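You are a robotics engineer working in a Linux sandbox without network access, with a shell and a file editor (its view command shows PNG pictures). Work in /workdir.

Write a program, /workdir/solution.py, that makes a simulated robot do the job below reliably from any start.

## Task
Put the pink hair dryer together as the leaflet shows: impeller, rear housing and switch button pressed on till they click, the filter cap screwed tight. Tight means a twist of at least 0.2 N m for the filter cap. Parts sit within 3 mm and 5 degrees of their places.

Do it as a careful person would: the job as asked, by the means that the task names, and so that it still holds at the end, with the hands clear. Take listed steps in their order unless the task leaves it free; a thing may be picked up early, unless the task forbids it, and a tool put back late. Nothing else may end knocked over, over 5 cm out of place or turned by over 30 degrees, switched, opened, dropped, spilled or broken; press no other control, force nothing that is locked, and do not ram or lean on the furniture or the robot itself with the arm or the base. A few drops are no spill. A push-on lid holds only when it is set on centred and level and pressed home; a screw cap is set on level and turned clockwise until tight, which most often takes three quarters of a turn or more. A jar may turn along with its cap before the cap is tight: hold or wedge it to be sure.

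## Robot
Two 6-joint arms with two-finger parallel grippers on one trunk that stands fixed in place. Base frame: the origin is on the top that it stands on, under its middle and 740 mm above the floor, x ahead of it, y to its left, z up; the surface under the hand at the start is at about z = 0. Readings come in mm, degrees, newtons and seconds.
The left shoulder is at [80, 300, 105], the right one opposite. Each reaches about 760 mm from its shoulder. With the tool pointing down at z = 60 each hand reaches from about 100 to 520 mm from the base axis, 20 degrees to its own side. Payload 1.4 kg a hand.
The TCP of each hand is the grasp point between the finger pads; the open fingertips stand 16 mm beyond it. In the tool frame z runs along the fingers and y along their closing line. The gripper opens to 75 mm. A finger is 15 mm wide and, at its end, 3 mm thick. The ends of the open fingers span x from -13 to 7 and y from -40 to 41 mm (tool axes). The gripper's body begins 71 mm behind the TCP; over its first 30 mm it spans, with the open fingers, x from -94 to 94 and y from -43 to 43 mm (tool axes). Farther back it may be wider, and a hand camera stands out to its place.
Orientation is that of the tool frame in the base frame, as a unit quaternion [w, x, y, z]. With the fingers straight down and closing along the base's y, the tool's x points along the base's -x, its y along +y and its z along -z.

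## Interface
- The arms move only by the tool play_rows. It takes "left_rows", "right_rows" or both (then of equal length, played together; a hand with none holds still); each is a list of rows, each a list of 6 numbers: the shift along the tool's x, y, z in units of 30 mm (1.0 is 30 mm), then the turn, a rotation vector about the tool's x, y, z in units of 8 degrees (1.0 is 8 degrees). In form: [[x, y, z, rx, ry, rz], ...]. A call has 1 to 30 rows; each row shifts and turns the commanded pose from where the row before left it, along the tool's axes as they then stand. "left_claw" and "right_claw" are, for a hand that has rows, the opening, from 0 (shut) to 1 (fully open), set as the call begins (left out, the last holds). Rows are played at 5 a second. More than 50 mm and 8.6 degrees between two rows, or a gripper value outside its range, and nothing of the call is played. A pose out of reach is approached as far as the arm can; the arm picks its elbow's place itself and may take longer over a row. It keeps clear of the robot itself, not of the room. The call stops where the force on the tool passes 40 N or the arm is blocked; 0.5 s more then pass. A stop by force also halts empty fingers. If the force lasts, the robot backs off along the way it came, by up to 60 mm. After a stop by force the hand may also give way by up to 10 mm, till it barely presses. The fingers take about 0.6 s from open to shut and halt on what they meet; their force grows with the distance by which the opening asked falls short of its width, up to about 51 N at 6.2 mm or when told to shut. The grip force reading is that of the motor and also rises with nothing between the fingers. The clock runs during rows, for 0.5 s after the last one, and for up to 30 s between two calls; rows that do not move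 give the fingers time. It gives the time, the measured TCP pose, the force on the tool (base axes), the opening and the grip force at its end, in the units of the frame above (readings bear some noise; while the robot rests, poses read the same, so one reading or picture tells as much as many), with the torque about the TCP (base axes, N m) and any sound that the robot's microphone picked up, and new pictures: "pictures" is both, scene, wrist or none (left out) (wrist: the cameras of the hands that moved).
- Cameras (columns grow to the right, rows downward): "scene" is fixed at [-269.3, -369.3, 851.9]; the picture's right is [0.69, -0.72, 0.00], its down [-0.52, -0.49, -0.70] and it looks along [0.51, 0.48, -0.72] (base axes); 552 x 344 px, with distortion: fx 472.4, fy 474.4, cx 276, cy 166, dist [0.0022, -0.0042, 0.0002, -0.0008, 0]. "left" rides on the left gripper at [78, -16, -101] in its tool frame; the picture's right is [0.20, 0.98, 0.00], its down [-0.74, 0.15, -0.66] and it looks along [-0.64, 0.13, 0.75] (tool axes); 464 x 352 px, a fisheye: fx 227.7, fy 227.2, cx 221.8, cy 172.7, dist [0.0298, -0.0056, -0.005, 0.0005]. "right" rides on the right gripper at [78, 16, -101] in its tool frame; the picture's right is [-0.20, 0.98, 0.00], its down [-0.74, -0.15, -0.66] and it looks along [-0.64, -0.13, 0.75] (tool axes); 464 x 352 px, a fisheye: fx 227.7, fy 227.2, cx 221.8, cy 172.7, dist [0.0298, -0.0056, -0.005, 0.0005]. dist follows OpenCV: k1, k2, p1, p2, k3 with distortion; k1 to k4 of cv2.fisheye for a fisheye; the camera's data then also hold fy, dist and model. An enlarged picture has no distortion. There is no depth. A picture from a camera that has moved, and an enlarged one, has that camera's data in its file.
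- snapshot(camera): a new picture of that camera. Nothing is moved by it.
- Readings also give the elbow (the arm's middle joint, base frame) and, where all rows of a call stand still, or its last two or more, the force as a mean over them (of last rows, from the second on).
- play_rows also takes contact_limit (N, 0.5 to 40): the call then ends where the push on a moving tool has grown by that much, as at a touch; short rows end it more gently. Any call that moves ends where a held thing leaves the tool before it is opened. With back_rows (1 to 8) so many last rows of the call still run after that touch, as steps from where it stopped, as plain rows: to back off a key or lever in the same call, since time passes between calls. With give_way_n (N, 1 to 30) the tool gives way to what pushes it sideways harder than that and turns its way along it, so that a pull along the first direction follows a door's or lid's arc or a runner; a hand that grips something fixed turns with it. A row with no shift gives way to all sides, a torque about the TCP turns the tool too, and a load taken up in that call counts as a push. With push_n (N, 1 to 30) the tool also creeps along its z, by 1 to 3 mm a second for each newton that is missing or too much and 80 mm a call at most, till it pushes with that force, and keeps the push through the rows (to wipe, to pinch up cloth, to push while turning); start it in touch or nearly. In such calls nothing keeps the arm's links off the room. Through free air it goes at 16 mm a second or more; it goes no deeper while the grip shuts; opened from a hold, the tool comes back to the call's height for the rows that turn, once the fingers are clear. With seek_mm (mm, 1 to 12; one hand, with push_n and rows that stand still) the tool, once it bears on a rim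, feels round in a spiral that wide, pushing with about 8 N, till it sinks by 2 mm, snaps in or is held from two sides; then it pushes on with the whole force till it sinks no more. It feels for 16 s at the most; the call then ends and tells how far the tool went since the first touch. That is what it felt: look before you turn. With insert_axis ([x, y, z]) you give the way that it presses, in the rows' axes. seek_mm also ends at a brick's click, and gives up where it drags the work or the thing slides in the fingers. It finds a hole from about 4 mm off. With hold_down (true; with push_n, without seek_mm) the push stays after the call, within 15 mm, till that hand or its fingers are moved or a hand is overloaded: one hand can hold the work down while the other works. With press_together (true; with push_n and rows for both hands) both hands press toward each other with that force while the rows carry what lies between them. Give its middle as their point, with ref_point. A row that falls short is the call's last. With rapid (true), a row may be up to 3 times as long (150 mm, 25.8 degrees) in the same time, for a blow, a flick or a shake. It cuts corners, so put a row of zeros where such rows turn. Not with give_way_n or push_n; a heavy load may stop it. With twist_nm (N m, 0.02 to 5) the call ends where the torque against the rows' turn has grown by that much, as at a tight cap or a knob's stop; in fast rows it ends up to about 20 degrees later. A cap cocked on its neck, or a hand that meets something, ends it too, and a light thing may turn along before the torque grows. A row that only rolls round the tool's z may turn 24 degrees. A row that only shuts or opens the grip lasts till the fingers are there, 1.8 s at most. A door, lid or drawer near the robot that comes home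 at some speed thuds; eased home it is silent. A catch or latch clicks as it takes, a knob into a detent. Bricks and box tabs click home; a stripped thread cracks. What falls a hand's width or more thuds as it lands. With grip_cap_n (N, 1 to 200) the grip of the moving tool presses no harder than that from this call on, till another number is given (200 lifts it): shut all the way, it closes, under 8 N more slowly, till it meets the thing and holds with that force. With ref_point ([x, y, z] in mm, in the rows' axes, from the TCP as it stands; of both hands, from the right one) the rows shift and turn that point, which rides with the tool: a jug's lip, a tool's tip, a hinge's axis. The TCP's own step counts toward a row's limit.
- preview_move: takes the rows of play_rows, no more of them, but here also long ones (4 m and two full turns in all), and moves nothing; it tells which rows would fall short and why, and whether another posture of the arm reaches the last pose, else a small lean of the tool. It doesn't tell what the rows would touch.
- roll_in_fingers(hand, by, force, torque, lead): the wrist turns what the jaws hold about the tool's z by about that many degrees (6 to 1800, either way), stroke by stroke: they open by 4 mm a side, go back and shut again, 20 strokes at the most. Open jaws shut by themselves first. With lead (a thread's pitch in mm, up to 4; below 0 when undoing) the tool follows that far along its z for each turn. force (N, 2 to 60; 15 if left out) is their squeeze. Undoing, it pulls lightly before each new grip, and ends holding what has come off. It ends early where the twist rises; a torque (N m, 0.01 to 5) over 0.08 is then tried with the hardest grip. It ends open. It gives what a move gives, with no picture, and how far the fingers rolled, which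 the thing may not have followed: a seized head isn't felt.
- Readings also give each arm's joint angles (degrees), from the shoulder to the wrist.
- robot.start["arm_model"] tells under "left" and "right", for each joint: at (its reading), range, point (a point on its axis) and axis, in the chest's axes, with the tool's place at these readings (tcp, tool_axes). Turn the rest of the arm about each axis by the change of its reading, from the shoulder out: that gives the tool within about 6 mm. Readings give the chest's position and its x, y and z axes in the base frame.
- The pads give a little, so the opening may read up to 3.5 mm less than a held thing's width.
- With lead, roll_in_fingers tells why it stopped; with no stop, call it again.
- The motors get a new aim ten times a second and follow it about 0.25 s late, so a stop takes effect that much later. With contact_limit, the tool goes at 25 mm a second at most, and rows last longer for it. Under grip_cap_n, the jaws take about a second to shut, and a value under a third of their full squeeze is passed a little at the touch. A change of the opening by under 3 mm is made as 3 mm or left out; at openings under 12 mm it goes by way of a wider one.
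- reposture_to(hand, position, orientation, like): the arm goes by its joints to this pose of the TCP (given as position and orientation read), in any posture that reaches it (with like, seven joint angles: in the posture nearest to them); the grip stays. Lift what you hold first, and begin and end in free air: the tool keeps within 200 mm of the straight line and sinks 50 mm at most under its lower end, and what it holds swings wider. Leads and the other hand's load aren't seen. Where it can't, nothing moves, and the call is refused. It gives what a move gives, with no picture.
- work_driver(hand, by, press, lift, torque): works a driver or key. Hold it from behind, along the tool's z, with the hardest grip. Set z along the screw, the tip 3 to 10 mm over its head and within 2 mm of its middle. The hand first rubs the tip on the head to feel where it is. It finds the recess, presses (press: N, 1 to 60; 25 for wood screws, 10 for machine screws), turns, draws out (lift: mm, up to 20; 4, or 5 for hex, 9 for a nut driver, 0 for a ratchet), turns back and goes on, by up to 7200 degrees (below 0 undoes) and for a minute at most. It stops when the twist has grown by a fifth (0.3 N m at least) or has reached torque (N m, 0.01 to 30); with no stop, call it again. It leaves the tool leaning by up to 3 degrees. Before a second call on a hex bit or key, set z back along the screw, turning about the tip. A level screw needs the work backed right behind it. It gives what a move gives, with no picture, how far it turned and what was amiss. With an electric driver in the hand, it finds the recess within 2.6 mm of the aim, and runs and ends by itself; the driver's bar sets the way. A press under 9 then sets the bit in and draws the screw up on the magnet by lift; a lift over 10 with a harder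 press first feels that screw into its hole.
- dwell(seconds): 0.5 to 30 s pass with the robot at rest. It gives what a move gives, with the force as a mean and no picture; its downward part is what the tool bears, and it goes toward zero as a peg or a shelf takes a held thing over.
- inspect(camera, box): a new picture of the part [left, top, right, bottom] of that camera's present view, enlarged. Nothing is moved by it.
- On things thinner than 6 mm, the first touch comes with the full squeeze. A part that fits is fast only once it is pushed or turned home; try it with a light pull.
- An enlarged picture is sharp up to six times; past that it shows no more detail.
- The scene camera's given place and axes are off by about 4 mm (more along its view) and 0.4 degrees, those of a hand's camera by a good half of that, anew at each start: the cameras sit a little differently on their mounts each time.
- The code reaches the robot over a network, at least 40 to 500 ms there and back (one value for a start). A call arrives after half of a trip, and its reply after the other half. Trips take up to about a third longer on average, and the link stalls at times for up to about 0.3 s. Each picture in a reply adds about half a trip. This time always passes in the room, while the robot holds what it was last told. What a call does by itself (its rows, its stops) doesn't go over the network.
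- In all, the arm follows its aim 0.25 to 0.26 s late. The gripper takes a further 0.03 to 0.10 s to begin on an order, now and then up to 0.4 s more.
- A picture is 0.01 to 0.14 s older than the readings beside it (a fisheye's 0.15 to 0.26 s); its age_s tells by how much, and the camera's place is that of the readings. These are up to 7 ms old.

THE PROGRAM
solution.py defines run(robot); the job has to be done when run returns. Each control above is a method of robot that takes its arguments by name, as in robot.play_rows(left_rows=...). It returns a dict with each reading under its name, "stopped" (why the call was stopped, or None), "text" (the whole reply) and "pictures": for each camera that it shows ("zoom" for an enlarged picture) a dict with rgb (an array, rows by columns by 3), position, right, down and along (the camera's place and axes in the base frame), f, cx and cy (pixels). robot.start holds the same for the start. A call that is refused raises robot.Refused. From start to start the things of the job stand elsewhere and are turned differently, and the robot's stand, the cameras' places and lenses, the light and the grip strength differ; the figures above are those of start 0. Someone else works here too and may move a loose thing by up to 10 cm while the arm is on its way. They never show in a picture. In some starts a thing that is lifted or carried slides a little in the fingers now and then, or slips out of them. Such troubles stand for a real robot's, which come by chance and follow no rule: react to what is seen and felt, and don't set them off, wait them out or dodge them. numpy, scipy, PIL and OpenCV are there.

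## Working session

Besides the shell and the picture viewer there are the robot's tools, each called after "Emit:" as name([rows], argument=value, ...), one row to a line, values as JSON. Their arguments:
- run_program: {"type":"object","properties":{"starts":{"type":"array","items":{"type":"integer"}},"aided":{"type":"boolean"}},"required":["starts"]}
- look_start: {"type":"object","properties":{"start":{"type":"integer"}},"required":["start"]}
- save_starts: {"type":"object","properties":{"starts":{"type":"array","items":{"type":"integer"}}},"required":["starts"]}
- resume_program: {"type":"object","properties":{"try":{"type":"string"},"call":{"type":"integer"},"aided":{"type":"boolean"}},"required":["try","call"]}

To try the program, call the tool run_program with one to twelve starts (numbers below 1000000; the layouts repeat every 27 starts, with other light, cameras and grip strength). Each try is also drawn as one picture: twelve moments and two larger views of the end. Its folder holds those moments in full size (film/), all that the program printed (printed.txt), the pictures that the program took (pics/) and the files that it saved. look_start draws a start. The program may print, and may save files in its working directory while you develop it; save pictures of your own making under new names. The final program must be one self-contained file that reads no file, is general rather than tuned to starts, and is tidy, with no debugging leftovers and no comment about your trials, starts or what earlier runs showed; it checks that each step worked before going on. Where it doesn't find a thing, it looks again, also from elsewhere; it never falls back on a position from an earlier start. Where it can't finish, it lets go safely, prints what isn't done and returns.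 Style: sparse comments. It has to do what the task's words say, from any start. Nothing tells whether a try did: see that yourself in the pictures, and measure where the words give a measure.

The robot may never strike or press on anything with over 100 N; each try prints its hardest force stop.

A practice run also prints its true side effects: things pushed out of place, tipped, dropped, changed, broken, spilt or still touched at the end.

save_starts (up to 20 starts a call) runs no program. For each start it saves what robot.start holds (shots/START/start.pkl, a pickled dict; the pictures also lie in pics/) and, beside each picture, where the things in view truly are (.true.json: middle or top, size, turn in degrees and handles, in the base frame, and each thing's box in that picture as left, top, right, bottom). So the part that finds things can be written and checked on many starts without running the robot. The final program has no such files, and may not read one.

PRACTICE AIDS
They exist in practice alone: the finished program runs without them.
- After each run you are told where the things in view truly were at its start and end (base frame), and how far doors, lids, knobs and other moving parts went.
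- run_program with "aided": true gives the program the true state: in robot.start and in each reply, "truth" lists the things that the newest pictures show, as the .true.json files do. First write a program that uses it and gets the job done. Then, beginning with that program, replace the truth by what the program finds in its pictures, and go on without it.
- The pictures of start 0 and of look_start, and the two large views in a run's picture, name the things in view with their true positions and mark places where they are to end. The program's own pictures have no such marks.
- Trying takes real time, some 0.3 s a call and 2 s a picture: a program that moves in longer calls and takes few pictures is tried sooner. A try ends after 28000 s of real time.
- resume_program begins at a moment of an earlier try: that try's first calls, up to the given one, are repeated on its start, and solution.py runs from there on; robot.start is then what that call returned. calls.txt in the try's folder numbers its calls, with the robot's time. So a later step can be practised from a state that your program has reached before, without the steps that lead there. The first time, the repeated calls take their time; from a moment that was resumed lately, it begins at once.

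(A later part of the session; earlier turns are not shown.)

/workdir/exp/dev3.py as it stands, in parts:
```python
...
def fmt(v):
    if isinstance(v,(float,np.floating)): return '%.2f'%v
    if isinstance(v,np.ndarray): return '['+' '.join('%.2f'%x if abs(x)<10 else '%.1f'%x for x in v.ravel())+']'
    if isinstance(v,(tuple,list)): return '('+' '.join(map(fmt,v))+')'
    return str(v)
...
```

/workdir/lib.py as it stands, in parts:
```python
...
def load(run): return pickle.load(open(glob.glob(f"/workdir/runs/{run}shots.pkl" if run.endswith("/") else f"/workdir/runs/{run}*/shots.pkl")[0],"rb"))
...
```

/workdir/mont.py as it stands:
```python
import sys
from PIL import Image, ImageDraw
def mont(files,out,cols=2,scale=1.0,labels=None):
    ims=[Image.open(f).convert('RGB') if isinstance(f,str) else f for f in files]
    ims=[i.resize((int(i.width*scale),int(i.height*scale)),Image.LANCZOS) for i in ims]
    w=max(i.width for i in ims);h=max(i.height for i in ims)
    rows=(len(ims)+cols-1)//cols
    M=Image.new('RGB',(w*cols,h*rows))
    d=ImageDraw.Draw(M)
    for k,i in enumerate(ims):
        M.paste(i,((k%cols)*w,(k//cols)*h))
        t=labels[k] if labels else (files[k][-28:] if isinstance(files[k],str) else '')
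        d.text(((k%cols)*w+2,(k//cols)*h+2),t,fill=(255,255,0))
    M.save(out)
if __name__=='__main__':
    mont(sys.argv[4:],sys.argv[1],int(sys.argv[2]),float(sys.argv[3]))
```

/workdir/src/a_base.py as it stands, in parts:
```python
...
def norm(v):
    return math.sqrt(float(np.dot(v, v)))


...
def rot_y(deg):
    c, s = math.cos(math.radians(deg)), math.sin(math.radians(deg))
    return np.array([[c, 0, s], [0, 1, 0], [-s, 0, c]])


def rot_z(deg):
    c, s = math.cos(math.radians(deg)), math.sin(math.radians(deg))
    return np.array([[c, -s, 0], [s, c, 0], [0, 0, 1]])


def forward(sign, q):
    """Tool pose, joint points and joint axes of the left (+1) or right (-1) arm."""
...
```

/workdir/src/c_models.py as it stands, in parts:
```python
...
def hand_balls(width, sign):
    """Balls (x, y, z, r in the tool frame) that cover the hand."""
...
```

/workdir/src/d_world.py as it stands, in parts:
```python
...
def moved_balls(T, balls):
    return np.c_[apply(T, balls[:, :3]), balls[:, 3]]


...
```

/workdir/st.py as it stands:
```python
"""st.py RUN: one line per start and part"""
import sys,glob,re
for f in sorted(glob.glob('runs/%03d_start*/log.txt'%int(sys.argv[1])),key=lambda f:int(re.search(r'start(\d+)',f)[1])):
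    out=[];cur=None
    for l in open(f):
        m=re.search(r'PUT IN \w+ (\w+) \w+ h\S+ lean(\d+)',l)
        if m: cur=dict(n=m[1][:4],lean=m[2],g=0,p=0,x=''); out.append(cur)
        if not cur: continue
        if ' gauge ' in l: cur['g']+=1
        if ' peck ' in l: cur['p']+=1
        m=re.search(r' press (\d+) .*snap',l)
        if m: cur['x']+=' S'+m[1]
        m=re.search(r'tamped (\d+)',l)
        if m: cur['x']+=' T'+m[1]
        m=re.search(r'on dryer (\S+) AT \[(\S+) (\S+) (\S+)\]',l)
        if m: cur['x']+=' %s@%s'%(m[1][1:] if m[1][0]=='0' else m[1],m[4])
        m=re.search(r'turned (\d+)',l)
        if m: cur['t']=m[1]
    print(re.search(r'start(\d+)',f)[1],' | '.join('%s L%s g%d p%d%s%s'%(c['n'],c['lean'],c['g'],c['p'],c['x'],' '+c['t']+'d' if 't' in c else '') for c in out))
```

```bash
cd /workdir && cat src/c_models.py src/h_search.py; cat mc1.txt | tail -40
```

```text
# ---------------------------------------------------------------- the things of the job

BOARD_TOP, BOARD_HALF, BARREL_TOP = 14.0, vec(275, 165), 82.0
BODY_ON_BOARD = pose(None, vec(-40, -15, BOARD_TOP))
LEAFLET_ON_BOARD = pose(None, vec(-6, 265, 0))
STEM_ON_BODY = pose(None, vec(85.5, 0, 0))


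def board_shape():
    c = [BOARD_HALF * s for s in ((-1, -1), (1, -1), (1, 1), (-1, 1))]
    return Shape(lines=[((*c[i], BOARD_TOP), (*c[i - 1], BOARD_TOP), 1) for i in range(4)],
                 blocks=[box(-275, 275, -165, 165, 0, BOARD_TOP)])


def leaflet_shape():
    c = [(-210, -99, 0), (210, -99, 0), (210, 54, 265), (-210, 54, 265)]
    return Shape(lines=[(c[i], c[i - 1], 1) for i in range(4)],
                 blocks=[Hull([(x, y, z) for x in (-213, 213) for y, z in ((-97, 0), (57, 267), (97, 0))])])


def body_shape():
    cradle = [(37.8, 0, 0.5, 1), (37.8, 11.5, 1, 0), (27.4, 11.5, 0, 0)]
    barrel = [(27.4, 11.5, 0, 0.5), (32.2, 38, 0, 0.5), (34.5, 50.4, 0, 1), (34.5, 73, 1, 0), (30, 73, 0.5, 1),
              (30, 82, 1, 0), (25.85, 82, 1, 0), (25.85, 14, 0, 0)]
    handle = [((40, y, z), (143, y, z), 0.4) for y in (-14.5, 14.5) for z in (36.5, 58.3)]
    return Shape([cradle, barrel], handle, [box(30, 149.5, -14.4, 14.4, 36.6, 58.2), box(104, 126, -24, 24, 0, 36)])


def heater_shape():
    lines = []
    for R in map(rot_z, (0, 90, 180, 270)):
        for y in (-1, 1):
            corners = [R @ vec(x, y, z) for x, z in ((2, 0), (22, 0), (22, 43), (8, 43))]
            lines += [(a, b, 0.5) for a, b in zip(corners, corners[1:])]
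    return Shape([[(8, 43, 0.7, 1.5), (8, 57, 1.5, 0), (0, 57, 0, 0)]], lines,
                 [box(-22, 22, -1, 1, 0, 43), box(-1, 1, -22, 22, 0, 43)])


def impeller_shape():
    outline = [(9, 71.7, 10.5), (23.3, 81.9, 10.6), (25.5, 73.4, 9.3), (25.7, 61.6, 6.5), (25.3, 51.4, 4),
               (22.3, 43.7, 2.7), (16.5, 38.3, 0.6), (9, 41.6, 2.8)]
    lines, blades = [], []
    for k in range(7):
        v = np.array([rot_z(k * 360 / 7 + a) @ vec(r, 0, z) for r, a, z in outline])
        lines += [(a, b, 0.6) for a, b in zip(v, v[1:])]
        blades.append(Hull(v.mean(0) + 0.88 * (v - v.mean(0))))
    hub = [(0, 0, 0, 0), (9, 0, 0, 0), (9, 11, 0, 1.5), (9, 20.5, 1, 0), (7.5, 22, 1, 0), (0, 22, 0, 0)]
    return Shape([hub], lines, blades)


Grip = namedtuple("Grip", "height width shy", defaults=(0,))


@dataclass(eq=False)
class Part:
    """A part in its own frame: z along its axis, from its underside."""
    name: str
    shape: Shape
    tubes: list             # (outer r, inner r, from z, to z) that fill its room
    paint: dict             # its materials, the main one first
    clarity: float          # the share of its edges that a picture usually bears out
    grips: list             # the first is for putting it in
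    squeeze: float
    mouth: float            # heights of its underside in the body's frame: where it enters,
    release: float          # where the fingers' travel ends
    seat: float             # and where it belongs
    snaps: bool = False
    screws: bool = False
    snug: bool = False
    on_stem: bool = False
    hue: float = 0.6        # the share of its outline that should show its paint
    fold: int = 0           # its count of blades or plates
    lying: float = 90       # its tilt when it has fallen over
    reversible: bool = False
    T: np.ndarray = None
    state: str = "lost"     # or loose, held, set (on the dryer, but not yet fast), home
    last_seen: np.ndarray = None

    def __post_init__(self):
        self.radius, self.height = max(t[0] for t in self.tubes), max(t[3] for t in self.tubes)
        self.size = math.hypot(self.radius, self.height / 2)
        self.colour = next(iter(self.paint))
        a = np.arange(12) * math.pi / 6
        self.corners = np.array([(r * math.cos(b), r * math.sin(b), z) for r, _, *ends in self.tubes for z in ends for b in a])

    @property
    def middle(self):
        return apply(self.T, UP * self.height / 2)

    @property
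    def tilt(self):
        return angle(self.T[:3, 2], UP)

    def flipped(self, T):
        return T @ pose(rot_y(180), UP * self.height)

    def rest_at(self, T):
        self.T, self.state = self.flipped(T) if self.reversible and T[2, 2] < 0 else T, "loose"

    def lose(self):
        self.last_seen, self.T, self.state = self.middle, None, "lost"


def make_parts():
    """The parts in the leaflet's order."""
    liner = Shape([[(23, 0, 1, 0), (25.5, 0, 1, 1), (25.5, 60, 1, 0), (23, 60, 1, 0), (23, 0, 0, 0)]])
    motor = Shape([[(21, 0, 0, 0), (25.5, 0, 1, 1), (25.5, 11.3, 1, 0), (21, 11.3, 1, 0), (21, 0, 0, 0)],
                   [(0, 0, 0, 0), (12, 0, 0, 1), (12, 34.4, 1, 0), (10.5, 36, 1, 0), (2, 36, 0, 1), (2, 46, 1, 0),
                    (0, 46, 0, 0)]])
    housing = Shape([[(30.3, 0, 0, 0), (34.5, 0, 1, 1), (34.5, 16.5, 0, 1), (31.7, 51.8, 1, 1), (27.7, 62, 0, 0),
                      (26, 62, 1, 1), (26, 76, 1, 0), (22, 76, 1, 0), (22, 66, 0, 0), (0, 66, 0, 0)]])
    lint = Shape([[(0, 0, 0, 0), (20.9, 0.2, 1, 1), (20.9, 15.8, 1, 0), (0, 15.8, 0, 0)]])
    cap = Shape([[(26.3, 0, 1, 0), (29.8, 0, 1, 1), (29.8, 20, 1, 0), (26.3, 20, 1, 0), (0, 20, 0, 0)]])
    button = Shape([[(0, 8, 0, 0), (3, 8, 0, 0), (3, 1.4, 1.5, 0), (4.4, 0, 0, 0), (9, 0, 1, 1), (9, 14, 1, 1),
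                     (7, 16, 1, 0), (0, 16, 0, 0)]])
    return [
        Part("mica liner", liner, [(25.5, 23, 0, 60)], {"olive": 1, "black": 0.6}, 0.68,
             [Grip(54, 51), Grip(36, 51)], 25, 82, 41, 12, snug=True, reversible=True),
        Part("heater core", heater_shape(), [(22, 0, 0, 43), (8, 0, 43, 57)], {"olive": 1, "white": 0.7, "black": 0.3}, 0.65,
             [Grip(54, 16), Grip(26, 44)], 30, 72, 24, 12, hue=0.45, fold=4),
        Part("dryer motor", motor, [(25.5, 0, 0, 11.3), (12, 0, 11.3, 36), (2, 0, 36, 46)], {"black": 1, "white": 0.5}, 0.68,
             [Grip(27, 24), Grip(6, 51)], 40, 82, 72, 72, snug=True, lying=122),
        Part("dryer impeller", impeller_shape(), [(25.5, 0, 0, 11), (9, 0, 11, 22)], {"white": 1}, 0.5,
             [Grip(22, 18), Grip(5, 50)], 50, 118, 112, 108, snaps=True, fold=7, lying=143),
        Part("rear housing", housing, [(34.5, 0, 0, 52), (31, 0, 52, 62), (26, 0, 62, 76)], {"pink": 1}, 0.66,
             [Grip(73, 52), Grip(36, 66)], 50, 82, 74, 72, snaps=True, lying=93),
        Part("lint filter", lint, [(21, 0, 0, 16)], {"teal": 1}, 0.78,
             [Grip(17, 42), Grip(12, 42), Grip(8, 42)], 5, 148, 141, 137, reversible=True),
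        Part("filter cap", cap, [(30, 0, 0, 20)], {"white": 1}, 0.82,
             [Grip(14, 60), Grip(8, 60)], 40, 148, 141, 138, screws=True),
        Part("switch button", button, [(9, 0, 0, 16)], {"black": 1}, 0.74,
             [Grip(13, 18), Grip(11, 18, 3.5), Grip(5, 18, 3.5)], 50, 68, 61, 60, snaps=True, on_stem=True)]


BOARD, BODY, LEAFLET = board_shape(), body_shape(), leaflet_shape()
STEM = Shape([[(3, 59.6, 1, 2), (3, 67.3, 1, 0), (2.3, 68, 1, 0), (0, 68, 0, 0)]])
WALL = [box(-1500, 1500, 358, 900, -100, 1500), box(-1500, 1500, 342, 900, 150, 1500)]     # and what hangs on it
BODY_TUBES = [(38, 0, 0, 12), (34.5, 25.8, 12, 73), (30, 25.8, 73, 82)]
BODY_BLOCKS = [box(30, 150, -15, 15, 36, 60), box(103, 127, -25, 25, 0, 46)]

FINGER = [(16, -5, 0, 3), (8, -13, 0, 4.5), (0, -21, 0, 6), (-14, -34, 0.5, 9), (-28, -47, 2, 15),
          (-45, -72, 3.5, 23), (-60, -100, 4.5, 30)]
PAD, TIP = vec(-1, 0, 10), vec(7, 0, 16)


def finger_corners(width, side, sections):
    """FINGER's sections are (z, x of the slanted edge, inner y, outer y); the straight edge is at x = 7."""
    return [(x, side * (width / 2 + y), z) for z, x0, y0, y1 in sections for x in (x0, 7) for y in (y0, y1)]


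def finger_outline(width):
    """What the hand's own camera sees of the edges of its fingers."""
    lines = []
    for side in (-1, 1):
        v = [(x, side * (width / 2 + y), z) for x, y, z in (
            (6.3, 7.2, -11), (6.3, 2.4, 15.6), (5.3, 0.1, 16), (-5.3, -0.1, 14.9), (-27.7, 0.5, -10))]
        lines += zip(v, v[1:], (1, 3, 3, 1))
    return Shape(lines=lines)


@lru_cache(maxsize=None)
def hand_shape(width):
    blocks = [box(-100, 6, -43, 43, -87, -63)]
    for side in (-1, 1):
        blocks += [Hull(finger_corners(width, side, FINGER[:4])), Hull(finger_corners(width, side, FINGER[3:]))]
    return Shape(blocks=blocks)


@lru_cache(maxsize=None)
def hand_balls(width, sign):
    """Balls (x, y, z, r in the tool frame) that cover the hand."""
    balls = []
    for side in (-1, 1):
        for z, x0, y0, y1 in FINGER:
            r = 0.05 * (16 - z)
            balls += [(x, side * (width / 2 + y), z, r) for x in np.linspace(x0, 7, 3 if z > -20 else 5) for y in (y0, y1)]
    balls += [(x, y, -76, 17) for x in (-92, -60, -30, -2) for y in (-36, 0, 36)]
    balls += [(-44, 0, z, 37) for z in (-110, -145, -180)]
    balls += [(86, -18 * sign, -112, 24), (52, -12 * sign, -120, 18), (18, 0, -124, 18)]
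    return np.array(balls, float)


# ---------------------------------------------------------------- looking round

class Search:
    LOOKOUTS = [vec(back, elbow, 84, 90, 0) for back, elbow in ((-20, 85), (-5, 70), (10, 55))]

    def __init__(self, robot, world):
        self.world, self.scene = world, Camera(robot, "scene", world)
        self.cameras = world.arms + [self.scene]

    def survey(self):
        world = self.world
        self.find_board()
        pics = self.overview()
        for arm in world.arms:
            arm.find_fingers()
            sights = []
            for turn in (0, 25, 50):
                arm.travel(arm.drawn_in(turn, self.LOOKOUTS))
                sights.append(arm.sight())
            if not any(sights):
                raise Trouble("the %s hand's camera does not make out the board" % arm.side)
            pics += filter(None, sights)
            arm.choose_parks()
            arm.rest()
        self.find_leaflet(pics)
        by_clarity = sorted(world.parts, key=lambda p: -p.clarity * p.size)
        for part in by_clarity:
            self.examine(part, pics, move=False)
        for part in by_clarity:
            if part.state == "lost" and not self.examine(part, pics, move=True):
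                self.comb(part, pics)

    def find_board(self):
        world, scene = self.world, self.scene
        whole = scene.picture([0, 0, *scene.size])
        board, doubt = find_board([whole], 6), 7
        for turn in (0, 25, 50):
            if turn == 0 or board is None:
                for arm in world.arms:
                    arm.must(arm.follow(joint_line(arm.sign, arm.q, np.r_[turn, self.LOOKOUTS[turn > 0]], 28, 6.5)))
            if board is None:
                board, doubt = find_board([arm.picture(arm.WIDE) for arm in world.arms], 25), 25
        if board is None:
            raise Trouble("the board with the dryer body is not to be seen")
        world.set_board(board)
        for arm in world.arms:
            arm.P[arm.BASE, arm.BASE] = spread([doubt, doubt, 1.5], [0.2, 0.2, doubt / 9])
        fit = Fit([whole], world.landmarks(), board[:3, 3], spread([doubt, doubt, 7], [0.5, 0.5, doubt / 9]))
        scene.shift_by(inv(fit.M))
        scene.learn_colour(scene.place_picture(whole))

    def find_leaflet(self, pics):
        T = self.world.leaflet
        fit = Fit(pics, [(LEAFLET, T)], T[:3, 3], spread([8, 3, 0.5], [0.2, 0.2, 0.6], T[:3, :3]))
        if fit.score > 0.4 and fit.count > 40:
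            self.world.leaflet = shifted(T, T[:3, 0] * (untwist(fit.M, T[:3, 3])[:3] @ T[:3, 0]))

    def overview(self):
        return [self.scene.zoom(apply(self.world.board, vec(x, -20, 20)), 250) for x in (-170, 170)]

    def find(self, part):
        for arm in self.world.arms:
            arm.rest()
        pics = self.overview() + list(filter(None, (arm.sight() for arm in self.world.arms)))
        if not (self.examine(part, pics, move=False) or self.examine(part, pics, move=True) or self.comb(part, pics)):
            part.last_seen = None
            raise Trouble("the %s is not to be found" % part.name)

    def muster(self, but, pic=None):
        """Checks that the other loose parts lie where they did; tells whether all of them do."""
        others = [p for p in self.world.parts if p.state == "loose" and p is not but]
        pics = self.overview() + [pic] * bool(pic) if others else []

        def gone(part):
            views = [p for p in pics if p.inside(p.project(part.middle)[0], 5)[0]
                     and p.source.view_of(part.middle, part.radius, [part.shape]) > 0.7]
            if not views or max(colour_match(p, part, part.T) for p in views) > 0.6 * part.hue:
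                return False
            return appraise(views[0].source.zoom(part.middle, part.size + 22), part, part.T, spread(3, 2), strict=0.5)[0] < 0.55

        moved = list(filter(gone, others))
        for part in moved:
            note("  moved", part.name)  #dbg
            part.lose()
            self.examine(part, pics, move=False)
        return not moved

    def comb(self, part, pics):
        """Looks at one region after another from near by, those least seen so far first."""
        world = self.world
        regions = apply(world.board, np.array([(x, y, 15.0) for x in (-270, -90, 90, 270) for y in (-230, -60, 120)]))
        around = np.mgrid[-80:81:20, -80:81:20, 10:11].reshape(3, -1).T

        def known(point):
            P = point + around
            seen = np.mean([pic.inside(pic.project(P)[0]) & unblocked(P, pic.eye, pic.blockers + world.blockers()) for pic in pics])
            return seen + (0 if part.last_seen is None else norm(point - part.last_seen) / 200)

        for point in sorted(regions, key=known):
            arm = self.go_see(point, 300)
            if arm:
                view = [arm.sight() or arm.picture(arm.WIDE)]
                if self.examine(part, view, move=False) or self.examine(part, view, move=True):
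                    return True
        return False

    def go_see(self, point, distance, arms=()):
        """Brings a hand's camera to where it sees a point; tells which arm's, if any."""
        for arm in sorted(arms or self.world.arms, key=lambda a: abs(norm(a.root - point) - 400)):
            arm.other.rest()
            q = arm.viewpoint(point, distance)
            if q is not None:
                arm.travel(q)
                return arm
        return None

    def close_ups(self, part, point):
        def merit(camera):
            view = camera.view_of(point, part.size)
            return (view > 0.5) * view ** 2 * camera.lens["f"] / norm(camera.camera[:3, 3] - point)

        return [c.zoom(point, part.size + 22) for c in sorted(filter(merit, self.cameras), key=merit, reverse=True)[:2]]

    def examine(self, part, pics, move):
        """Takes close-ups of what may be the part in some wide pictures; tells whether it was among them."""
        world, best = self.world, (0.0, None, None, None)
        rivals = [p for p in world.parts if p is not part and p.state == "lost" and p.colour == part.colour]
        for point, hint in candidates(world, part, pics)[:2 if move else 4]:
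            if move:
                arm = hint > 0.15 and self.go_see(point, 240)
                if not arm:
                    continue
                arm.sight()
            views = self.close_ups(part, point)
            if views:
                best = max(best, (*settle(world, part, views, point, 8), views, point), key=lambda b: b[0])
            note("  examine", part.name, move, point, hint, [v.source.name for v in views], best[0])  #dbg
            if best[0] > 0.85:
                break
        worth, T, views, point = best
        if worth < 0.68 or worth < 0.85 and any(settle(world, p, views, point, 8)[0] > worth for p in rivals):
            return False
        part.rest_at(T)
        note(" found", part.name, worth, versus(part))  #dbg
        return True
4 button tilt0 [ -9. -83.] room27  direct4  0s
5 button tilt89 [114. -30.] room15 daring FAIL 0 209s
0 filter tilt0 [209. -64.] room78  direct0  0s
39 liner tilt0 [-70. -75.] room4  direct0  0s
0 motor tilt121 [  76. -124.] room32 daring move17  109s
6 cap tilt0 [-80. -71.] room0  direct4  0s
4 liner tilt89 [-377.   -5.] room44  move7  7s
39 core tilt0 [-194.  -57.] room13  direct0  0s
6 impeller tilt180 [-243.  139.] room19 daring move18  128s
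4 impeller tilt0 [-79. -94.] room24  direct0  0s
10 housing tilt92 [19. 83.] room36  move14  35s
10 button tilt0 [ 78. -95.] room46  direct4  0s
7 core tilt0 [-187.    4.] room59  direct0  0s
39 cap tilt180 [32. -1.] room1 daring move29  166s
38 button tilt0 [-159.  -20.] room72  direct2  0s
39 liner tilt0 [-174.  -90.] room12  direct0  0s
0 impeller tilt0 [-132.  -21.] room28  direct0  0s
6 filter tilt0 [211.  90.] room56  direct0  0s
5 liner tilt89 [-310.  145.] room59  move10  4s
5 cap tilt0 [169. -24.] room29  direct1  0s
4 core tilt89 [-105.  -82.] room10  move11  6s
7 motor tilt121 [-164.  -19.] room18 daring move13  56s
10 motor tilt121 [ -63. -114.] room30 daring move14  56s
3 cap tilt0 [227.  43.] room87  direct1  0s
4 cap tilt0 [38. 25.] room3 daring move10  66s
3 button tilt89 [121. -57.] room18  move13  11s
6 button tilt0 [ -66. -147.] room87  direct1  0s
7 filter tilt0 [-64.  61.] room20  move4  14s
38 housing tilt92 [ -8. 119.] room27  move11  5s
0 button tilt0 [ 130. -145.] room93  direct3  0s
3 housing tilt0 [-59.  85.] room30  direct1  0s
39 motor tilt0 [-251.   33.] room25  direct0  0s
3 core tilt89 [-159.  -99.] room23  move10  7s
10 button tilt89 [ 25. -17.] room18 daring FAIL 0 224s
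4 motor tilt121 [-99.  70.] room48 daring move18  126s
4 button tilt89 [  8. -70.] room24  move13  6s
38 motor tilt121 [ 22. -60.] room10 daring move22  126s
5 core tilt89 [  5. -70.] room8  move16  29s
5 impeller tilt180 [-87.  54.] room20 daring move22  132s
39 button tilt89 [66. 46.] room27  move14  58s
```

```bash
cd /workdir && cat exp/dev3.py && cat lib.py | head -120 && grep -l "robot's body" runs/*/log.txt; ls runs/022_start22 | head; head -5 runs/022_start22/calls.txt
```

```text
# ---- development harness
import pickle,time,traceback
np.set_printoptions(precision=2,suppress=True,linewidth=220)
DEG=np.array([1,1,1,57.3,57.3,57.3])
DEV=dict(calls=0,truth={},t=0.0,world=None,log=None,shots=[],points=[],cpu=time.process_time(),real=time.time())
def fmt(v):
    if isinstance(v,(float,np.floating)): return '%.2f'%v
    if isinstance(v,np.ndarray): return '['+' '.join('%.2f'%x if abs(x)<10 else '%.1f'%x for x in v.ravel())+']'
    if isinstance(v,(tuple,list)): return '('+' '.join(map(fmt,v))+')'
    return str(v)
def note(*a):
    if DEV['log']: print('c%d p%d'%(DEV['calls'],len(DEV['shots'])-1),*map(fmt,a),file=DEV['log'],flush=True)
def keep(pic):
    w=DEV['world']
    if w is not None:
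        if DEV['shots']: DEV['shots'][-1]['T']=DEV['last'].T.copy()
        DEV['last']=pic
        DEV['shots'].append(dict(jpg=cv2.imencode('.jpg',pic.rgb[...,::-1],[cv2.IMWRITE_JPEG_QUALITY,96,cv2.IMWRITE_JPEG_SAMPLING_FACTOR,cv2.IMWRITE_JPEG_SAMPLING_FACTOR_444])[1].tobytes(),f=pic.f,c=pic.c,T=pic.T.copy(),T0=pic.T.copy(),
            cam=pic.source.name,call=DEV['calls'],tag=' '.join(f.name for f in traceback.extract_stack()[-6:-2] if f.name[0]!='<'),state=snapshot_state(),truth=dict(DEV['truth'])))
    return pic
ARM_KEYS='x way P band q aim doubt mount local in_hand parks retreat width tan tan_count fixed'.split()
def snapshot_state(full=False):
    import copy
    w=DEV['world']; sc=DEV['scene']
    return copy.deepcopy(dict(board=w.board,body=w.body,parts=[{k:getattr(p,k) for k in('T','state','last_seen')} for p in w.parts],scene=dict(fixed=sc.fixed,tan=sc.tan,tan_count=sc.tan_count),
        arms=[dict({k:getattr(a,k) for k in ARM_KEYS if full or k!='P'},held=a.held and a.held.name) for a in w.arms]))
def restore_state(job,s):
    w=job.world
    if s['board'] is not None: w.set_board(s['board']); w.body=s['body']
    for p,d in zip(w.parts,s['parts']): p.__dict__.update(d)
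    job.search.scene.__dict__.update(s['scene'])
    for a,d in zip(w.arms,s['arms']): a.__dict__.update(d); a.held=a.held and w.part(a.held)
    if s['board'] is not None: job.hands=Hands(w,job.search)
def checkpoint(job):
    DEV['points'].append((DEV['calls'],snapshot_state(True))); note('-- checkpoint t=%d cpu=%d real=%d'%(DEV['t'],time.process_time()-DEV['cpu'],time.time()-DEV['real']))
def true_in_world(t):
    b=DEV['truth'].get('dryer board')
    return apply(DEV['world'].board@inv(pose(rot_z(b['yaw']),vec(*b['centre'][:2],0))),vec(*t['centre']))
def versus(part):
    t=DEV['truth'].get(part.name)
    if not t or part.T is None: return '?'
    return 'tilt %.0f/%s err %s%s'%(part.tilt,t['tilt'],fmt(part.middle-true_in_world(t)),'' if t['call']>=DEV['calls']-1 else ' old')
def at_home(part):
    t,b=DEV['truth'].get(part.name),DEV['truth'].get('dryer body'); w=DEV['world']
    s='AT %s %s'%(fmt(part.T[:3,3]-w.home(part,0)[:3,3]),fmt(np.degrees(part.T[:2,2])))
    if t and t['call']>=DEV['calls']-1: s+=' TRUE %s t%s body t%s'%(fmt((true_in_world(t)-UP*part.height/2-w.home(part,0)[:3,3]).round()).replace('.00',''),t['tilt'],b['tilt'])
    return s
def cap_turn():
    t=DEV['truth']
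    return 'filter cap' in t and 'cap yaw %s housing %s'%(t['filter cap']['yaw'],t['rear housing']['yaw'])
def show(g,T):
    G=g.tool(T); return '%s h%s lean%d world%.0f az%.0f open%d cost%.1f'%(g.arm.side,g.grip.height,g.lean,angle(G[:3,2],-UP),(math.degrees(math.atan2(-G[0,1],G[1,1]))-g.arm.azimuth(G[:3,3])+180)%360-180,g.opening,g.cost)
class Proxy:
    def __init__(s,r): s.r=r; s.start=r.start; s.Refused=r.Refused; s.see(r.start)
    def see(s,reply):
        DEV['t']=reply.get('time_s',DEV['t'])
        if reply.get('pictures'):
            for t in reply.get('truth') or []: DEV['truth'][t['name']]=dict(centre=t['centre'],yaw=t['yaw'],tilt=t.get('tilt'),call=DEV['calls']) if 'centre' in t else None
        if reply.get('stopped') or reply.get('heard'): note('  !!',reply.get('stopped'),reply.get('heard'))
        if DEV.get('text') and DEV['calls']: note('  text',repr(reply.get('text')),[k for k in reply if not k.startswith(('left','right','chest'))],len(reply))
    def __getattr__(s,name):
        def call(**kw):
            if DEV['t']>DEV.get('limit',1700): raise RuntimeError('dev time limit')
            reply=getattr(s.r,name)(**kw); DEV['calls']+=1; s.see(reply); return reply
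        return call
real_run=run
RESUME=None
def run(robot):
    DEV['log']=open('log.txt','w')
    init=Job.__init__
    def new_init(job,r):
        init(job,r); DEV['world']=job.world; DEV['scene']=job.search.scene
        if RESUME:
            restore_state(job,RESUME[1]); job.search.survey=lambda:None
    Job.__init__=new_init
    proxy=Proxy(robot)
    if RESUME:
        DEV['calls']=RESUME[0]; st=dict(robot.start); st['pictures']={}
        for c in('left','right','scene'):
            r=proxy.snapshot(camera=c); st['pictures'][c]=r['pictures'][c]; st.update({k:v for k,v in r.items() if k!='pictures'})
        proxy.start=st
    try: real_run(proxy)
    except BaseException: note(traceback.format_exc()); raise
    finally:
        note('END t=%d cpu=%d real=%d'%(DEV['t'],time.process_time()-DEV['cpu'],time.time()-DEV['real']))
        st={k:v for k,v in proxy.start.items() if k!='truth'}
        pickle.dump(dict(shots=DEV['shots'],points=DEV['points'],start=st),open('shots.pkl','wb'))
import glob,pickle,json,time,sys,os
for f in sorted(glob.glob('/workdir/src/*.py'))+['/workdir/exp/dev3.py']: exec(compile(open(f).read(),f,'exec'))
from PIL import Image
from mont import mont
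def load(run): return pickle.load(open(glob.glob(f"/workdir/runs/{run}shots.pkl" if run.endswith("/") else f"/workdir/runs/{run}*/shots.pkl")[0],"rb"))
def draw(pic,placed,k=1,im=None,col=None,gain=1.0):
    im=cv2.resize(np.clip(pic.rgb*gain,0,255).astype(np.uint8),None,fx=k,fy=k,interpolation=cv2.INTER_CUBIC) if im is None else im
    if not placed: return im
    t=Trace(pic,placed,np.zeros(3),6)
    if len(t.w)<2: return im
    t.scan(4); at,w=t.match(np.zeros(len(t.w)),1.2)
    for u,a in zip(t.uv,w):
        cv2.circle(im,tuple(int(x) for x in np.rint(((u+0.5)*k-0.5)*8)),8,col or ((0,255,0) if a>0.4 else (255,0,0)),-1,cv2.LINE_AA,3)
    return im
def sheet(ims,cols,scale=1.0,labels=None,out='view/a.png'):
    mont([Image.fromarray(i) for i in ims],'/workdir/'+out,cols,scale,labels or ['']*len(ims))
def truth(start):
    return {t['name']:t for t in json.load(open(f'/workdir/shots/{start}/pics/000_scene.true.json'))['things']}
class Run:
    """a recorded try: r.pic(i) restores the state at picture i"""
    def __init__(s,n,start):
        d=load('%03d_start%d/'%(n,start)); s.S=d['shots']; s.points=d['points']; s.d=d
        class R: pass
        r=R(); r.start=d['start']; s.job=Job(r); s.w=s.job.world
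    def state(s,st):
        import copy
        restore_state(s.job,copy.deepcopy(st)); DEV['world']=s.w
    def pic(s,i,fitted=True):
        d=s.S[i]; s.state(d['state']); T=d['T' if fitted else 'T0']; DEV['truth']=d['truth']; DEV['calls']=d['call']
        p=Picture(dict(rgb=cv2.imdecode(np.frombuffer(d['jpg'],np.uint8),1)[...,::-1],f=d['f'],cx=d['c'][0],cy=d['c'][1],position=T[:3,3],right=T[:3,0],down=T[:3,1],along=T[:3,2]))
        cam=[c for c in s.job.search.cameras if c.name==d['cam']][0]; cam.shift_by(T@inv(cam.camera)); p.tag='%d %s %s'%(i,d['cam'],d['tag'][-30:])
        return cam.place_picture(p)
    def show(s,idx,cols=4,scale=0.7,overlay=True,gain=1.0):
        ims,labels=[],[]
        for i in idx:
            p=s.pic(i); w=s.w
            ims.append(draw(p,(w.landmarks()+[(q.shape,q.T) for q in w.parts if q.T is not None and q.state!='home']) if overlay and w.board is not None else [],gain=gain)); labels.append(p.tag)
        sheet(ims,cols,scale,labels)
runs/021_start7/log.txt
runs/022_start22/log.txt
runs/022_start25/log.txt
calls.txt
film
film.png
log.txt
pics
printed.txt
shots.pkl
solution.py
1 0.1 s inspect
2 2.5 s play_rows
3 5.0 s play_rows
4 5.1 s inspect
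5 5.4 s inspect
```

```bash
cd /workdir && python st.py 22 | cut -c1-260; grep -c FAIL mc1.txt; grep FAIL mc1.txt; wc -l mc1.txt
```

```text
14 line L25 g3 p1 1.23@12.2 | core L38 g6 p1 1.39@12.5 | moto L24 g5 p1 .97@73.5 | impe L26 g6 p1 S25 .89@109.3 | hous L30 g5 p1 S20 .75@72.1 | filt L27 g3 p1 .82@137.5 | cap L25 g3 p1 .88@141.7 336d | butt L30 g3 p1 S15 .81@59.5
15 line L25 g11 p2 1.17@12.3 | core L24 g5 p1 1.27@12.2 | moto L25 g5 p1 .99@73.6 | impe L26 g3 p1 S20 .71@108.0 | hous L30 g6 p1 S25 .79@72.0 | filt L27 g3 p1 .82@137.5 | cap L25 g9 p2 .88@141.8 339d | butt L35 g4 p1 S25 .96@59.3
16 line L25 g4 p1 1.17@12.7 | core L24 g4 p1 1.36@12.5 | moto L24 g3 p1 1.00@73.5 | impe L26 g3 p1 S25 .78@108.2 | hous L31 g6 p1 S20 .77@72.2 | filt L27 g4 p1 .83@137.9 | cap L25 g5 p1 .89@141.8 339d | butt L25 g3 p1 S20 .78@59.9
17 line L24 g6 p1 1.15@12.0 | core L24 g5 p1 1.32@12.6 | moto L24 g4 p1 .89@73.4 | impe L26 g4 p1 S25 .81@109.3 | hous L30 g5 p1 S20 .67@72.0 | filt L26 g3 p1 .83@137.6 | cap L25 g5 p1 .86@141.8 336d | butt L25 g3 p1 S15 .78@59.6
18 line L35 g5 p1 1.20@12.0 | core L24 g5 p1 1.30@12.9 | moto L25 g5 p1 .96@73.5 | impe L26 g4 p1 S20 .87@109.3 | hous L31 g4 p1 S20 .78@71.5 | filt L26 g3 p1 .79@137.5 | cap L25 g3 p1 .89@141.7 336d | butt L36 g4 p1 S15 .80@58.6
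19 line L25 g4 p1 1.26@12.2 | core L24 g4 p1 1.39@12.5 | moto L24 g0 p0 | moto L24 g5 p1 .96@73.4 | impe L26 g5 p1 S25 .78@108.9 | hous L30 g0 p0 | hous L30 g5 p1 S20 .82@71.7 | filt L31 g4 p1 .79@145.8 T8 .81@137.6 | cap L25 g4 p1 .90@141.8 339d | butt L25 g3
20 line L25 g4 p1 1.22@12.2 | core L24 g4 p1 1.32@12.8 | moto L24 g5 p1 1.01@73.4 | impe L25 g3 p1 S25 .92@109.3 | hous L25 g6 p1 S25 .79@72.5 | filt L26 g5 p1 .81@137.9 | cap L25 g3 p1 .88@141.7 330d | butt L25 g3 p1 S15 1.12@59.4
21 line L25 g0 p0 | line L25 g4 p1 1.27@12.0 | core L33 g4 p1 1.34@12.7 | moto L30 g4 p1 .98@73.5 | impe L26 g3 p1 S20 .88@109.4 | hous L30 g6 p1 S25 .82@72.0 | filt L27 g3 p1 .81@143.6 T8 .87@137.5 | cap L25 g3 p1 .85@141.6 336d | butt L25 g3 p1 S15 1.01@60.0
22 line L25 g5 p1 1.26@12.0 | core L24 g4 p1 1.36@12.3
23 line L25 g12 p2 1.19@12.0 | core L24 g4 p1 1.36@12.4 | moto L24 g5 p1 .91@73.4 | impe L26 g5 p1 S20 .75@108.8 | hous L30 g5 p1 S20 .79@72.3 | filt L27 g3 p1 .83@137.7 | cap L25 g3 p1 .84@141.7 339d | butt L25 g4 p1 S20 .84@59.6
24 line L24 g5 p1 1.18@12.0 | core L24 g6 p1 1.34@12.3 | moto L24 g5 p1 .92@73.5 | impe L26 g5 p1 S20 .69@107.5 | hous L30 g5 p1 S20 .59@72.0 | filt L32 g4 p1 .81@137.8 | cap L26 g5 p1 .87@141.9 339d | butt L26 g3 p1 S15 .70@59.4
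25 line L25 g3 p1 1.10@12.5 | core L24 g6 p1 1.28@12.8 | moto L24 g4 p1 .98@73.5 | impe L24 g3 p1 S25 .80@109.6 | hous L26 g5 p1 S25 .71@71.7 | filt L26 g4 p1 .77@144.4 T8 .82@137.5 | cap L25 g5 p1 .79@141.8 18d | butt L40 g29 p5 | butt L39 g3 p1 .15@57.3 .16@
2
5 button tilt89 [114. -30.] room15 daring FAIL 0 209s
10 button tilt89 [ 25. -17.] room18 daring FAIL 0 224s
115 mc1.txt
```

```bash
cd /workdir && for f in runs/021_start7/log.txt runs/022_start22/log.txt runs/022_start25/log.txt; do echo == $f; grep -n "robot's body" $f | cut -c1-420 | head -4; done; grep -n -B12 -m1 "robot's body" runs/022_start22/log.txt | cut -c1-250; grep -n -B8 -m1 "robot's body" runs/021_start7/log.txt | cut -c1-250;  grep -n -B6 -m1 "robot's body" runs/022_start25/log.txt | cut -c1-250
```

```text
== runs/021_start7/log.txt
115:c139 p83 TROUBLE the left arm stopped: left hand out of reach, approached as far as the arm can: row 1 (row 1: the arm would meet the robot's body; short by 13.0 mm and 1.0 degrees)
== runs/022_start22/log.txt
131:c136 p73 TROUBLE the right arm stopped: right hand out of reach, approached as far as the arm can: row 1 (row 1: the arm would meet the robot's body; short by 3.0 mm and 0.0 degrees)
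134:c140 p73 TROUBLE the right arm stopped: right hand out of reach, approached as far as the arm can: row 5 (row 5: the arm would meet the robot's body; short by 4.0 mm and 6.0 degrees)
137:c141 p73 TROUBLE the right arm stopped: right hand out of reach, approached as far as the arm can: row 1 (row 1: the arm would meet the robot's body; short by 8.0 mm and 3.0 degrees)
140:c142 p73 TROUBLE the right arm stopped: right hand out of reach, approached as far as the arm can: row 1 (row 1: the arm would meet the robot's body; short by 8.0 mm and 3.0 degrees)
== runs/022_start25/log.txt
716:c666 p292   press 25 [4.30 -3.60 17.9]  left hand out of reach, approached as far as the arm can: row 1 (row 1: the arm would meet the robot's body; short by 3.0 mm and 1.0 degrees)
119-c123 p66    focus left 0.64 262.85 [-0.11 0.36 0.21 0.01 -0.01 -0.04]
120-c123 p66   gauge 0.64 184.51 [0.13 0.11 -0.15 0.10 0.21 0.31] [-0.79 -0.17 0.28] AT [0.37 0.79 70.4] [0.04 -0.21]
121-c124 p66   deep [0.51 -0.24 1.31] AT [-1.66 -0.04 23.4] [-0.12 -0.17]
122-c126 p66 -- checkpoint t=133 cpu=15 real=310
123-c127 p67    focus right 0.68 326.76 [-0.93 -0.07 -0.59 -0.08 0.08 0.08]
124-c128 p68    focus left 0.65 282.76 [-0.15 0.19 0.06 0.07 0.02 -0.24]
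125-c128 p68   on dryer 1.36 AT [-1.50 -1.51 12.3] [0.19 0.41]
126-c128 p68 -- checkpoint t=133 cpu=15 real=312
127-c128 p68 FETCH dryer motor False (6.02 right h27 lean-35 world8 az16 open48 cost0.1 [213.8 4.08 14.0] [0.00 0.00 1.00] right h27 lean-35 world35 az86 open48 cost1.8)
128-c130 p69    sight right 0.86 75.90 2.26 [1.17 1.23 -1.47 0.32 -0.21 -0.30]
129-c133 p72    look 1.27 (0.87 0.53 0.87) [-1.65 1.68 3.26 0.42 0.57 0.36] ?
130-c135 p73    look 1.31 (0.89 0.46 0.88) [0.27 1.15 -0.29 0.13 0.06 0.09] ?
131:c136 p73 TROUBLE the right arm stopped: right hand out of reach, approached as far as the arm can: row 1 (row 1: the arm would meet the robot's body; short by 3.0 mm and 0.0 degrees)
107-c127 p77    sight left 0.79 56.28 1.21 [0.71 -0.17 -0.18 -0.12 -0.30 0.33]
108-c128 p78    held 0.86 (0.56 0.52 0.89) [0.55 -0.88 -1.09 -0.20 0.23 -0.23] tilt 90/92 err [1.59 -2.80 0.41]
109-c130 p78   down [0.10 0.21 1.11] tilt 90/92 err [2.52 -4.81 -31.9] old
110-c133 p79   set down 0.97 tilt 87/90 err [-0.07 -1.23 0.98]
111-c133 p79 -- checkpoint t=184 cpu=75 real=482
112-c133 p79 FETCH heater core False (6.62 left h54 lean-35 world52 az2 open40 cost0.9 [138.5 66.2 0.00] [0.00 0.00 1.00] left h54 lean-35 world35 az85 open40 cost1.6)
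113-c135 p80    sight left 0.65 70.73 2.58 [-0.52 1.88 -3.80 0.46 0.04 0.08]
114-c138 p83    look 1.04 (0.67 0.34 0.64) [0.20 0.13 -0.56 -1.98 -1.15 -0.09] tilt 87/90 err [-0.07 -1.23 0.98]
115:c139 p83 TROUBLE the left arm stopped: left hand out of reach, approached as far as the arm can: row 1 (row 1: the arm would meet the robot's body; short by 13.0 mm and 1.0 degrees)
710-c660 p292   gauge 0.63 105.19 [-0.08 0.07 -0.00 -0.04 -0.01 0.00] [-1.13 1.03 -0.79] AT [-0.57 0.38 58.8] [0.36 -1.76]
711-c661 p292   deep [1.64 -2.24 1.35] AT [-0.88 0.44 59.1] [0.11 0.10]
712-c662 p292   press 5 [1.70 -2.60 4.20]  None
713-c663 p292   press 10 [1.40 -1.90 10.8]  None
714-c664 p292   press 15 [1.90 -1.70 14.1]  None
715-c665 p292   press 20 [3.30 -3.00 17.6]  None
716:c666 p292   press 25 [4.30 -3.60 17.9]  left hand out of reach, approached as far as the arm can: row 1 (row 1: the arm would meet the robot's body; short by 3.0 mm and 1.0 degrees)
```

```bash
cd /workdir && cat > t40.py <<'E'
from lib import *
def parts(sign,q,width=40):
    T,(base,shoulder,elbow,wrist,knuckle,_),axes=forward(sign,q)
    H=moved_balls(T,hand_balls(width,sign))
    def seg(P,a,b):
        t=np.clip((P-a)@(b-a)/((b-a)@(b-a)),0,1); return np.linalg.norm(P-a-t[:,None]*(b-a),axis=1),t
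    cam=H[-3:-2,:3]
    du,t=seg(cam,shoulder,elbow); db,_=seg(cam,base*(1,1,0),base)
    loc=(rot_z(-sign*q[0])@rot_y(q[1])).T@(cam[0]-shoulder)
    return du[0],db[0],loc*(1,sign,1)
rows=[]
for f in sorted(glob.glob('runs/0[12]*/shots.pkl')):
    n=int(f[5:8])
    if n<19: continue
    d=pickle.load(open(f,'rb'))
    seen=set()
    for call,st in [(s['call'],s['state']) for s in d['shots']]+d['points']:
        for a,sign in zip(st['arms'],(1,-1)):
            k=(sign,)+tuple(np.round(a['q']/2))
            if k in seen: continue
            seen.add(k)
            du,db,loc=parts(sign,a['q'])
            rows.append((du,db,loc,f[5:-10],call,sign,a['q']))
rows.sort(key=lambda r:r[0])
for r in rows[:45]: print(fmt(r))
E
python t40.py
```

```text
(53.80 120.35 [52.9 -9.73 102.6] 022_start22 140 -1 [16.9 -19.1 129.1 78.1 83.8 -6.19])
(54.14 107.04 [54.1 2.90 81.9] 022_start22 135 -1 [30.6 -12.1 130.8 72.0 89.5 -9.34])
(65.09 83.37 [64.8 -6.36 -1.53] 021_start0 176 1 [67.3 -28.1 139.5 44.6 85.8 -6.84])
(65.24 76.44 [28.9 -57.3 -11.6] 019_start8 241 -1 [53.5 -39.2 148.4 50.2 101.6 24.2])
(65.73 133.84 [65.7 2.22 107.6] 022_start22 139 -1 [30.0 -12.7 124.3 78.3 89.4 -9.10])
(66.96 85.93 [66.6 -7.18 -0.35] 022_start21 220 1 [38.4 -20.4 139.0 44.9 87.2 -5.92])
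(67.28 137.16 [67.2 2.11 110.7] 022_start22 130 -1 [29.4 -13.0 123.4 79.1 89.6 -8.97])
(69.00 88.68 [66.2 -7.26 -18.1] 021_start0 178 1 [67.5 -25.2 141.8 38.8 86.0 -6.37])
(69.18 86.36 [68.5 -9.98 9.28] 022_start24 49 -1 [78.5 -30.0 137.1 48.2 92.2 -2.61])
(69.19 87.50 [69.0 -5.64 29.3] 021_start0 174 1 [66.4 -34.5 134.1 54.4 85.8 -7.15])
(69.56 87.92 [69.3 -6.46 29.6] 021_start0 171 1 [66.5 -34.4 134.0 54.4 85.8 -6.79])
(69.67 88.53 [69.3 -6.96 15.8] 022_start21 218 1 [37.6 -22.0 136.0 50.0 86.4 -6.32])
(70.32 79.42 [36.7 -60.0 6.25] 019_start8 239 -1 [55.4 -41.9 144.7 57.1 102.6 26.2])
(71.30 89.56 [70.6 -9.58 26.8] 022_start24 47 -1 [78.3 -32.2 134.1 53.7 92.0 -2.86])
(72.43 120.69 [70.5 -16.5 83.0] 021_start10 370 1 [57.7 -12.7 126.4 70.8 89.2 -1.02])
(73.65 91.30 [72.7 -11.5 10.5] 021_start6 63 1 [25.5 -27.0 136.3 48.0 87.8 -3.79])
(73.97 85.09 [48.2 -56.1 7.14] 019_start8 245 -1 [52.6 -39.1 142.2 55.2 100.9 23.1])
(73.98 82.79 [24.9 -69.0 -9.50] 019_start0 185 1 [62.6 -43.9 149.5 53.8 102.5 31.2])
(74.02 83.00 [25.0 -68.9 -10.5] 021_start0 227 1 [63.2 -43.7 149.6 53.5 102.6 31.2])
(74.15 91.81 [73.3 -11.0 9.95] 019_start6 46 1 [25.8 -27.1 136.2 47.7 88.0 -3.91])
(74.66 93.78 [74.0 -9.63 27.4] 021_start6 61 1 [25.0 -28.8 133.4 53.3 87.6 -4.68])
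(75.02 147.21 [74.8 -6.19 109.2] 022_start18 653 1 [63.2 10.1 121.3 77.7 89.5 -5.39])
(75.27 94.15 [74.2 -9.80 -8.09] 022_start20 207 1 [-16.7 -26.6 138.9 41.6 88.2 -4.34])
(75.52 104.51 [75.2 -7.31 61.4] 022_start24 42 -1 [76.9 -35.0 128.1 63.9 92.5 -3.65])
(75.60 132.65 [75.2 -8.22 87.8] 022_start18 647 1 [63.4 14.0 124.3 71.5 89.6 -4.46])
(76.86 135.22 [75.1 -16.5 100.1] 021_start10 368 1 [57.8 -13.8 122.8 75.1 88.8 -1.17])
(76.99 96.13 [76.2 -11.1 28.4] 019_start6 44 1 [24.9 -29.2 132.9 53.4 87.7 -4.00])
(77.41 93.29 [54.2 -50.6 -22.3] 022_start25 220 1 [35.2 -32.1 145.3 42.3 97.7 18.5])
(77.83 97.49 [77.4 -8.31 23.2] 022_start21 226 1 [38.8 -22.4 133.4 51.6 87.0 -5.51])
(78.43 96.08 [77.7 -11.0 23.2] 022_start20 202 1 [-16.0 -32.0 133.4 51.7 88.8 -3.55])
(78.67 109.70 [76.2 -19.5 53.0] 022_start17 135 -1 [39.7 -10.0 129.4 61.3 89.3 0.38])
(78.71 92.73 [57.3 -53.6 -5.57] 022_start25 218 1 [36.6 -35.1 142.4 48.6 98.2 20.3])
(78.94 86.18 [33.7 -71.4 6.62] 021_start0 225 1 [64.7 -45.6 145.9 60.0 103.0 32.9])
(79.08 98.51 [73.2 -29.9 35.0] 021_start34 233 -1 [50.9 -30.2 132.7 57.2 94.4 7.22])
(79.14 87.70 [41.5 -67.4 8.17] 019_start0 189 1 [61.6 -44.2 144.0 58.6 102.0 29.9])
(79.23 107.33 [76.5 -20.5 44.1] 022_start17 137 -1 [39.3 -4.99 130.7 58.5 89.3 0.84])
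(79.69 109.02 [78.8 -12.0 57.2] 022_start21 213 1 [40.4 -25.5 128.0 62.0 88.0 -3.49])
(79.78 87.16 [34.4 -72.0 5.24] 019_start0 183 1 [64.8 -46.0 146.0 59.6 103.0 33.3])
(79.78 99.57 [75.1 -10.7 -24.6] 022_start20 209 1 [-16.8 -23.6 141.5 35.7 88.1 -4.01])
(79.80 96.70 [72.2 -33.9 2.67] 021_start34 238 -1 [51.9 -24.8 138.0 46.6 92.6 8.22])
(79.81 88.62 [42.5 -67.5 7.61] 021_start0 236 1 [62.7 -43.4 143.9 58.4 102.0 30.0])
(80.04 148.92 [79.7 -7.58 106.4] 022_start18 645 1 [63.3 12.6 120.3 76.2 90.1 -4.52])
(80.06 97.96 [79.8 -6.49 6.16] 021_start0 183 1 [67.4 -26.5 135.6 45.8 85.9 -6.74])
(80.51 95.34 [63.9 -49.0 1.39] 021_start7 224 -1 [76.3 -29.1 140.0 49.9 98.1 18.0])
(80.51 97.33 [71.2 -37.3 -4.77] 019_start0 134 1 [70.3 -28.7 139.4 44.6 93.6 10.2])
```

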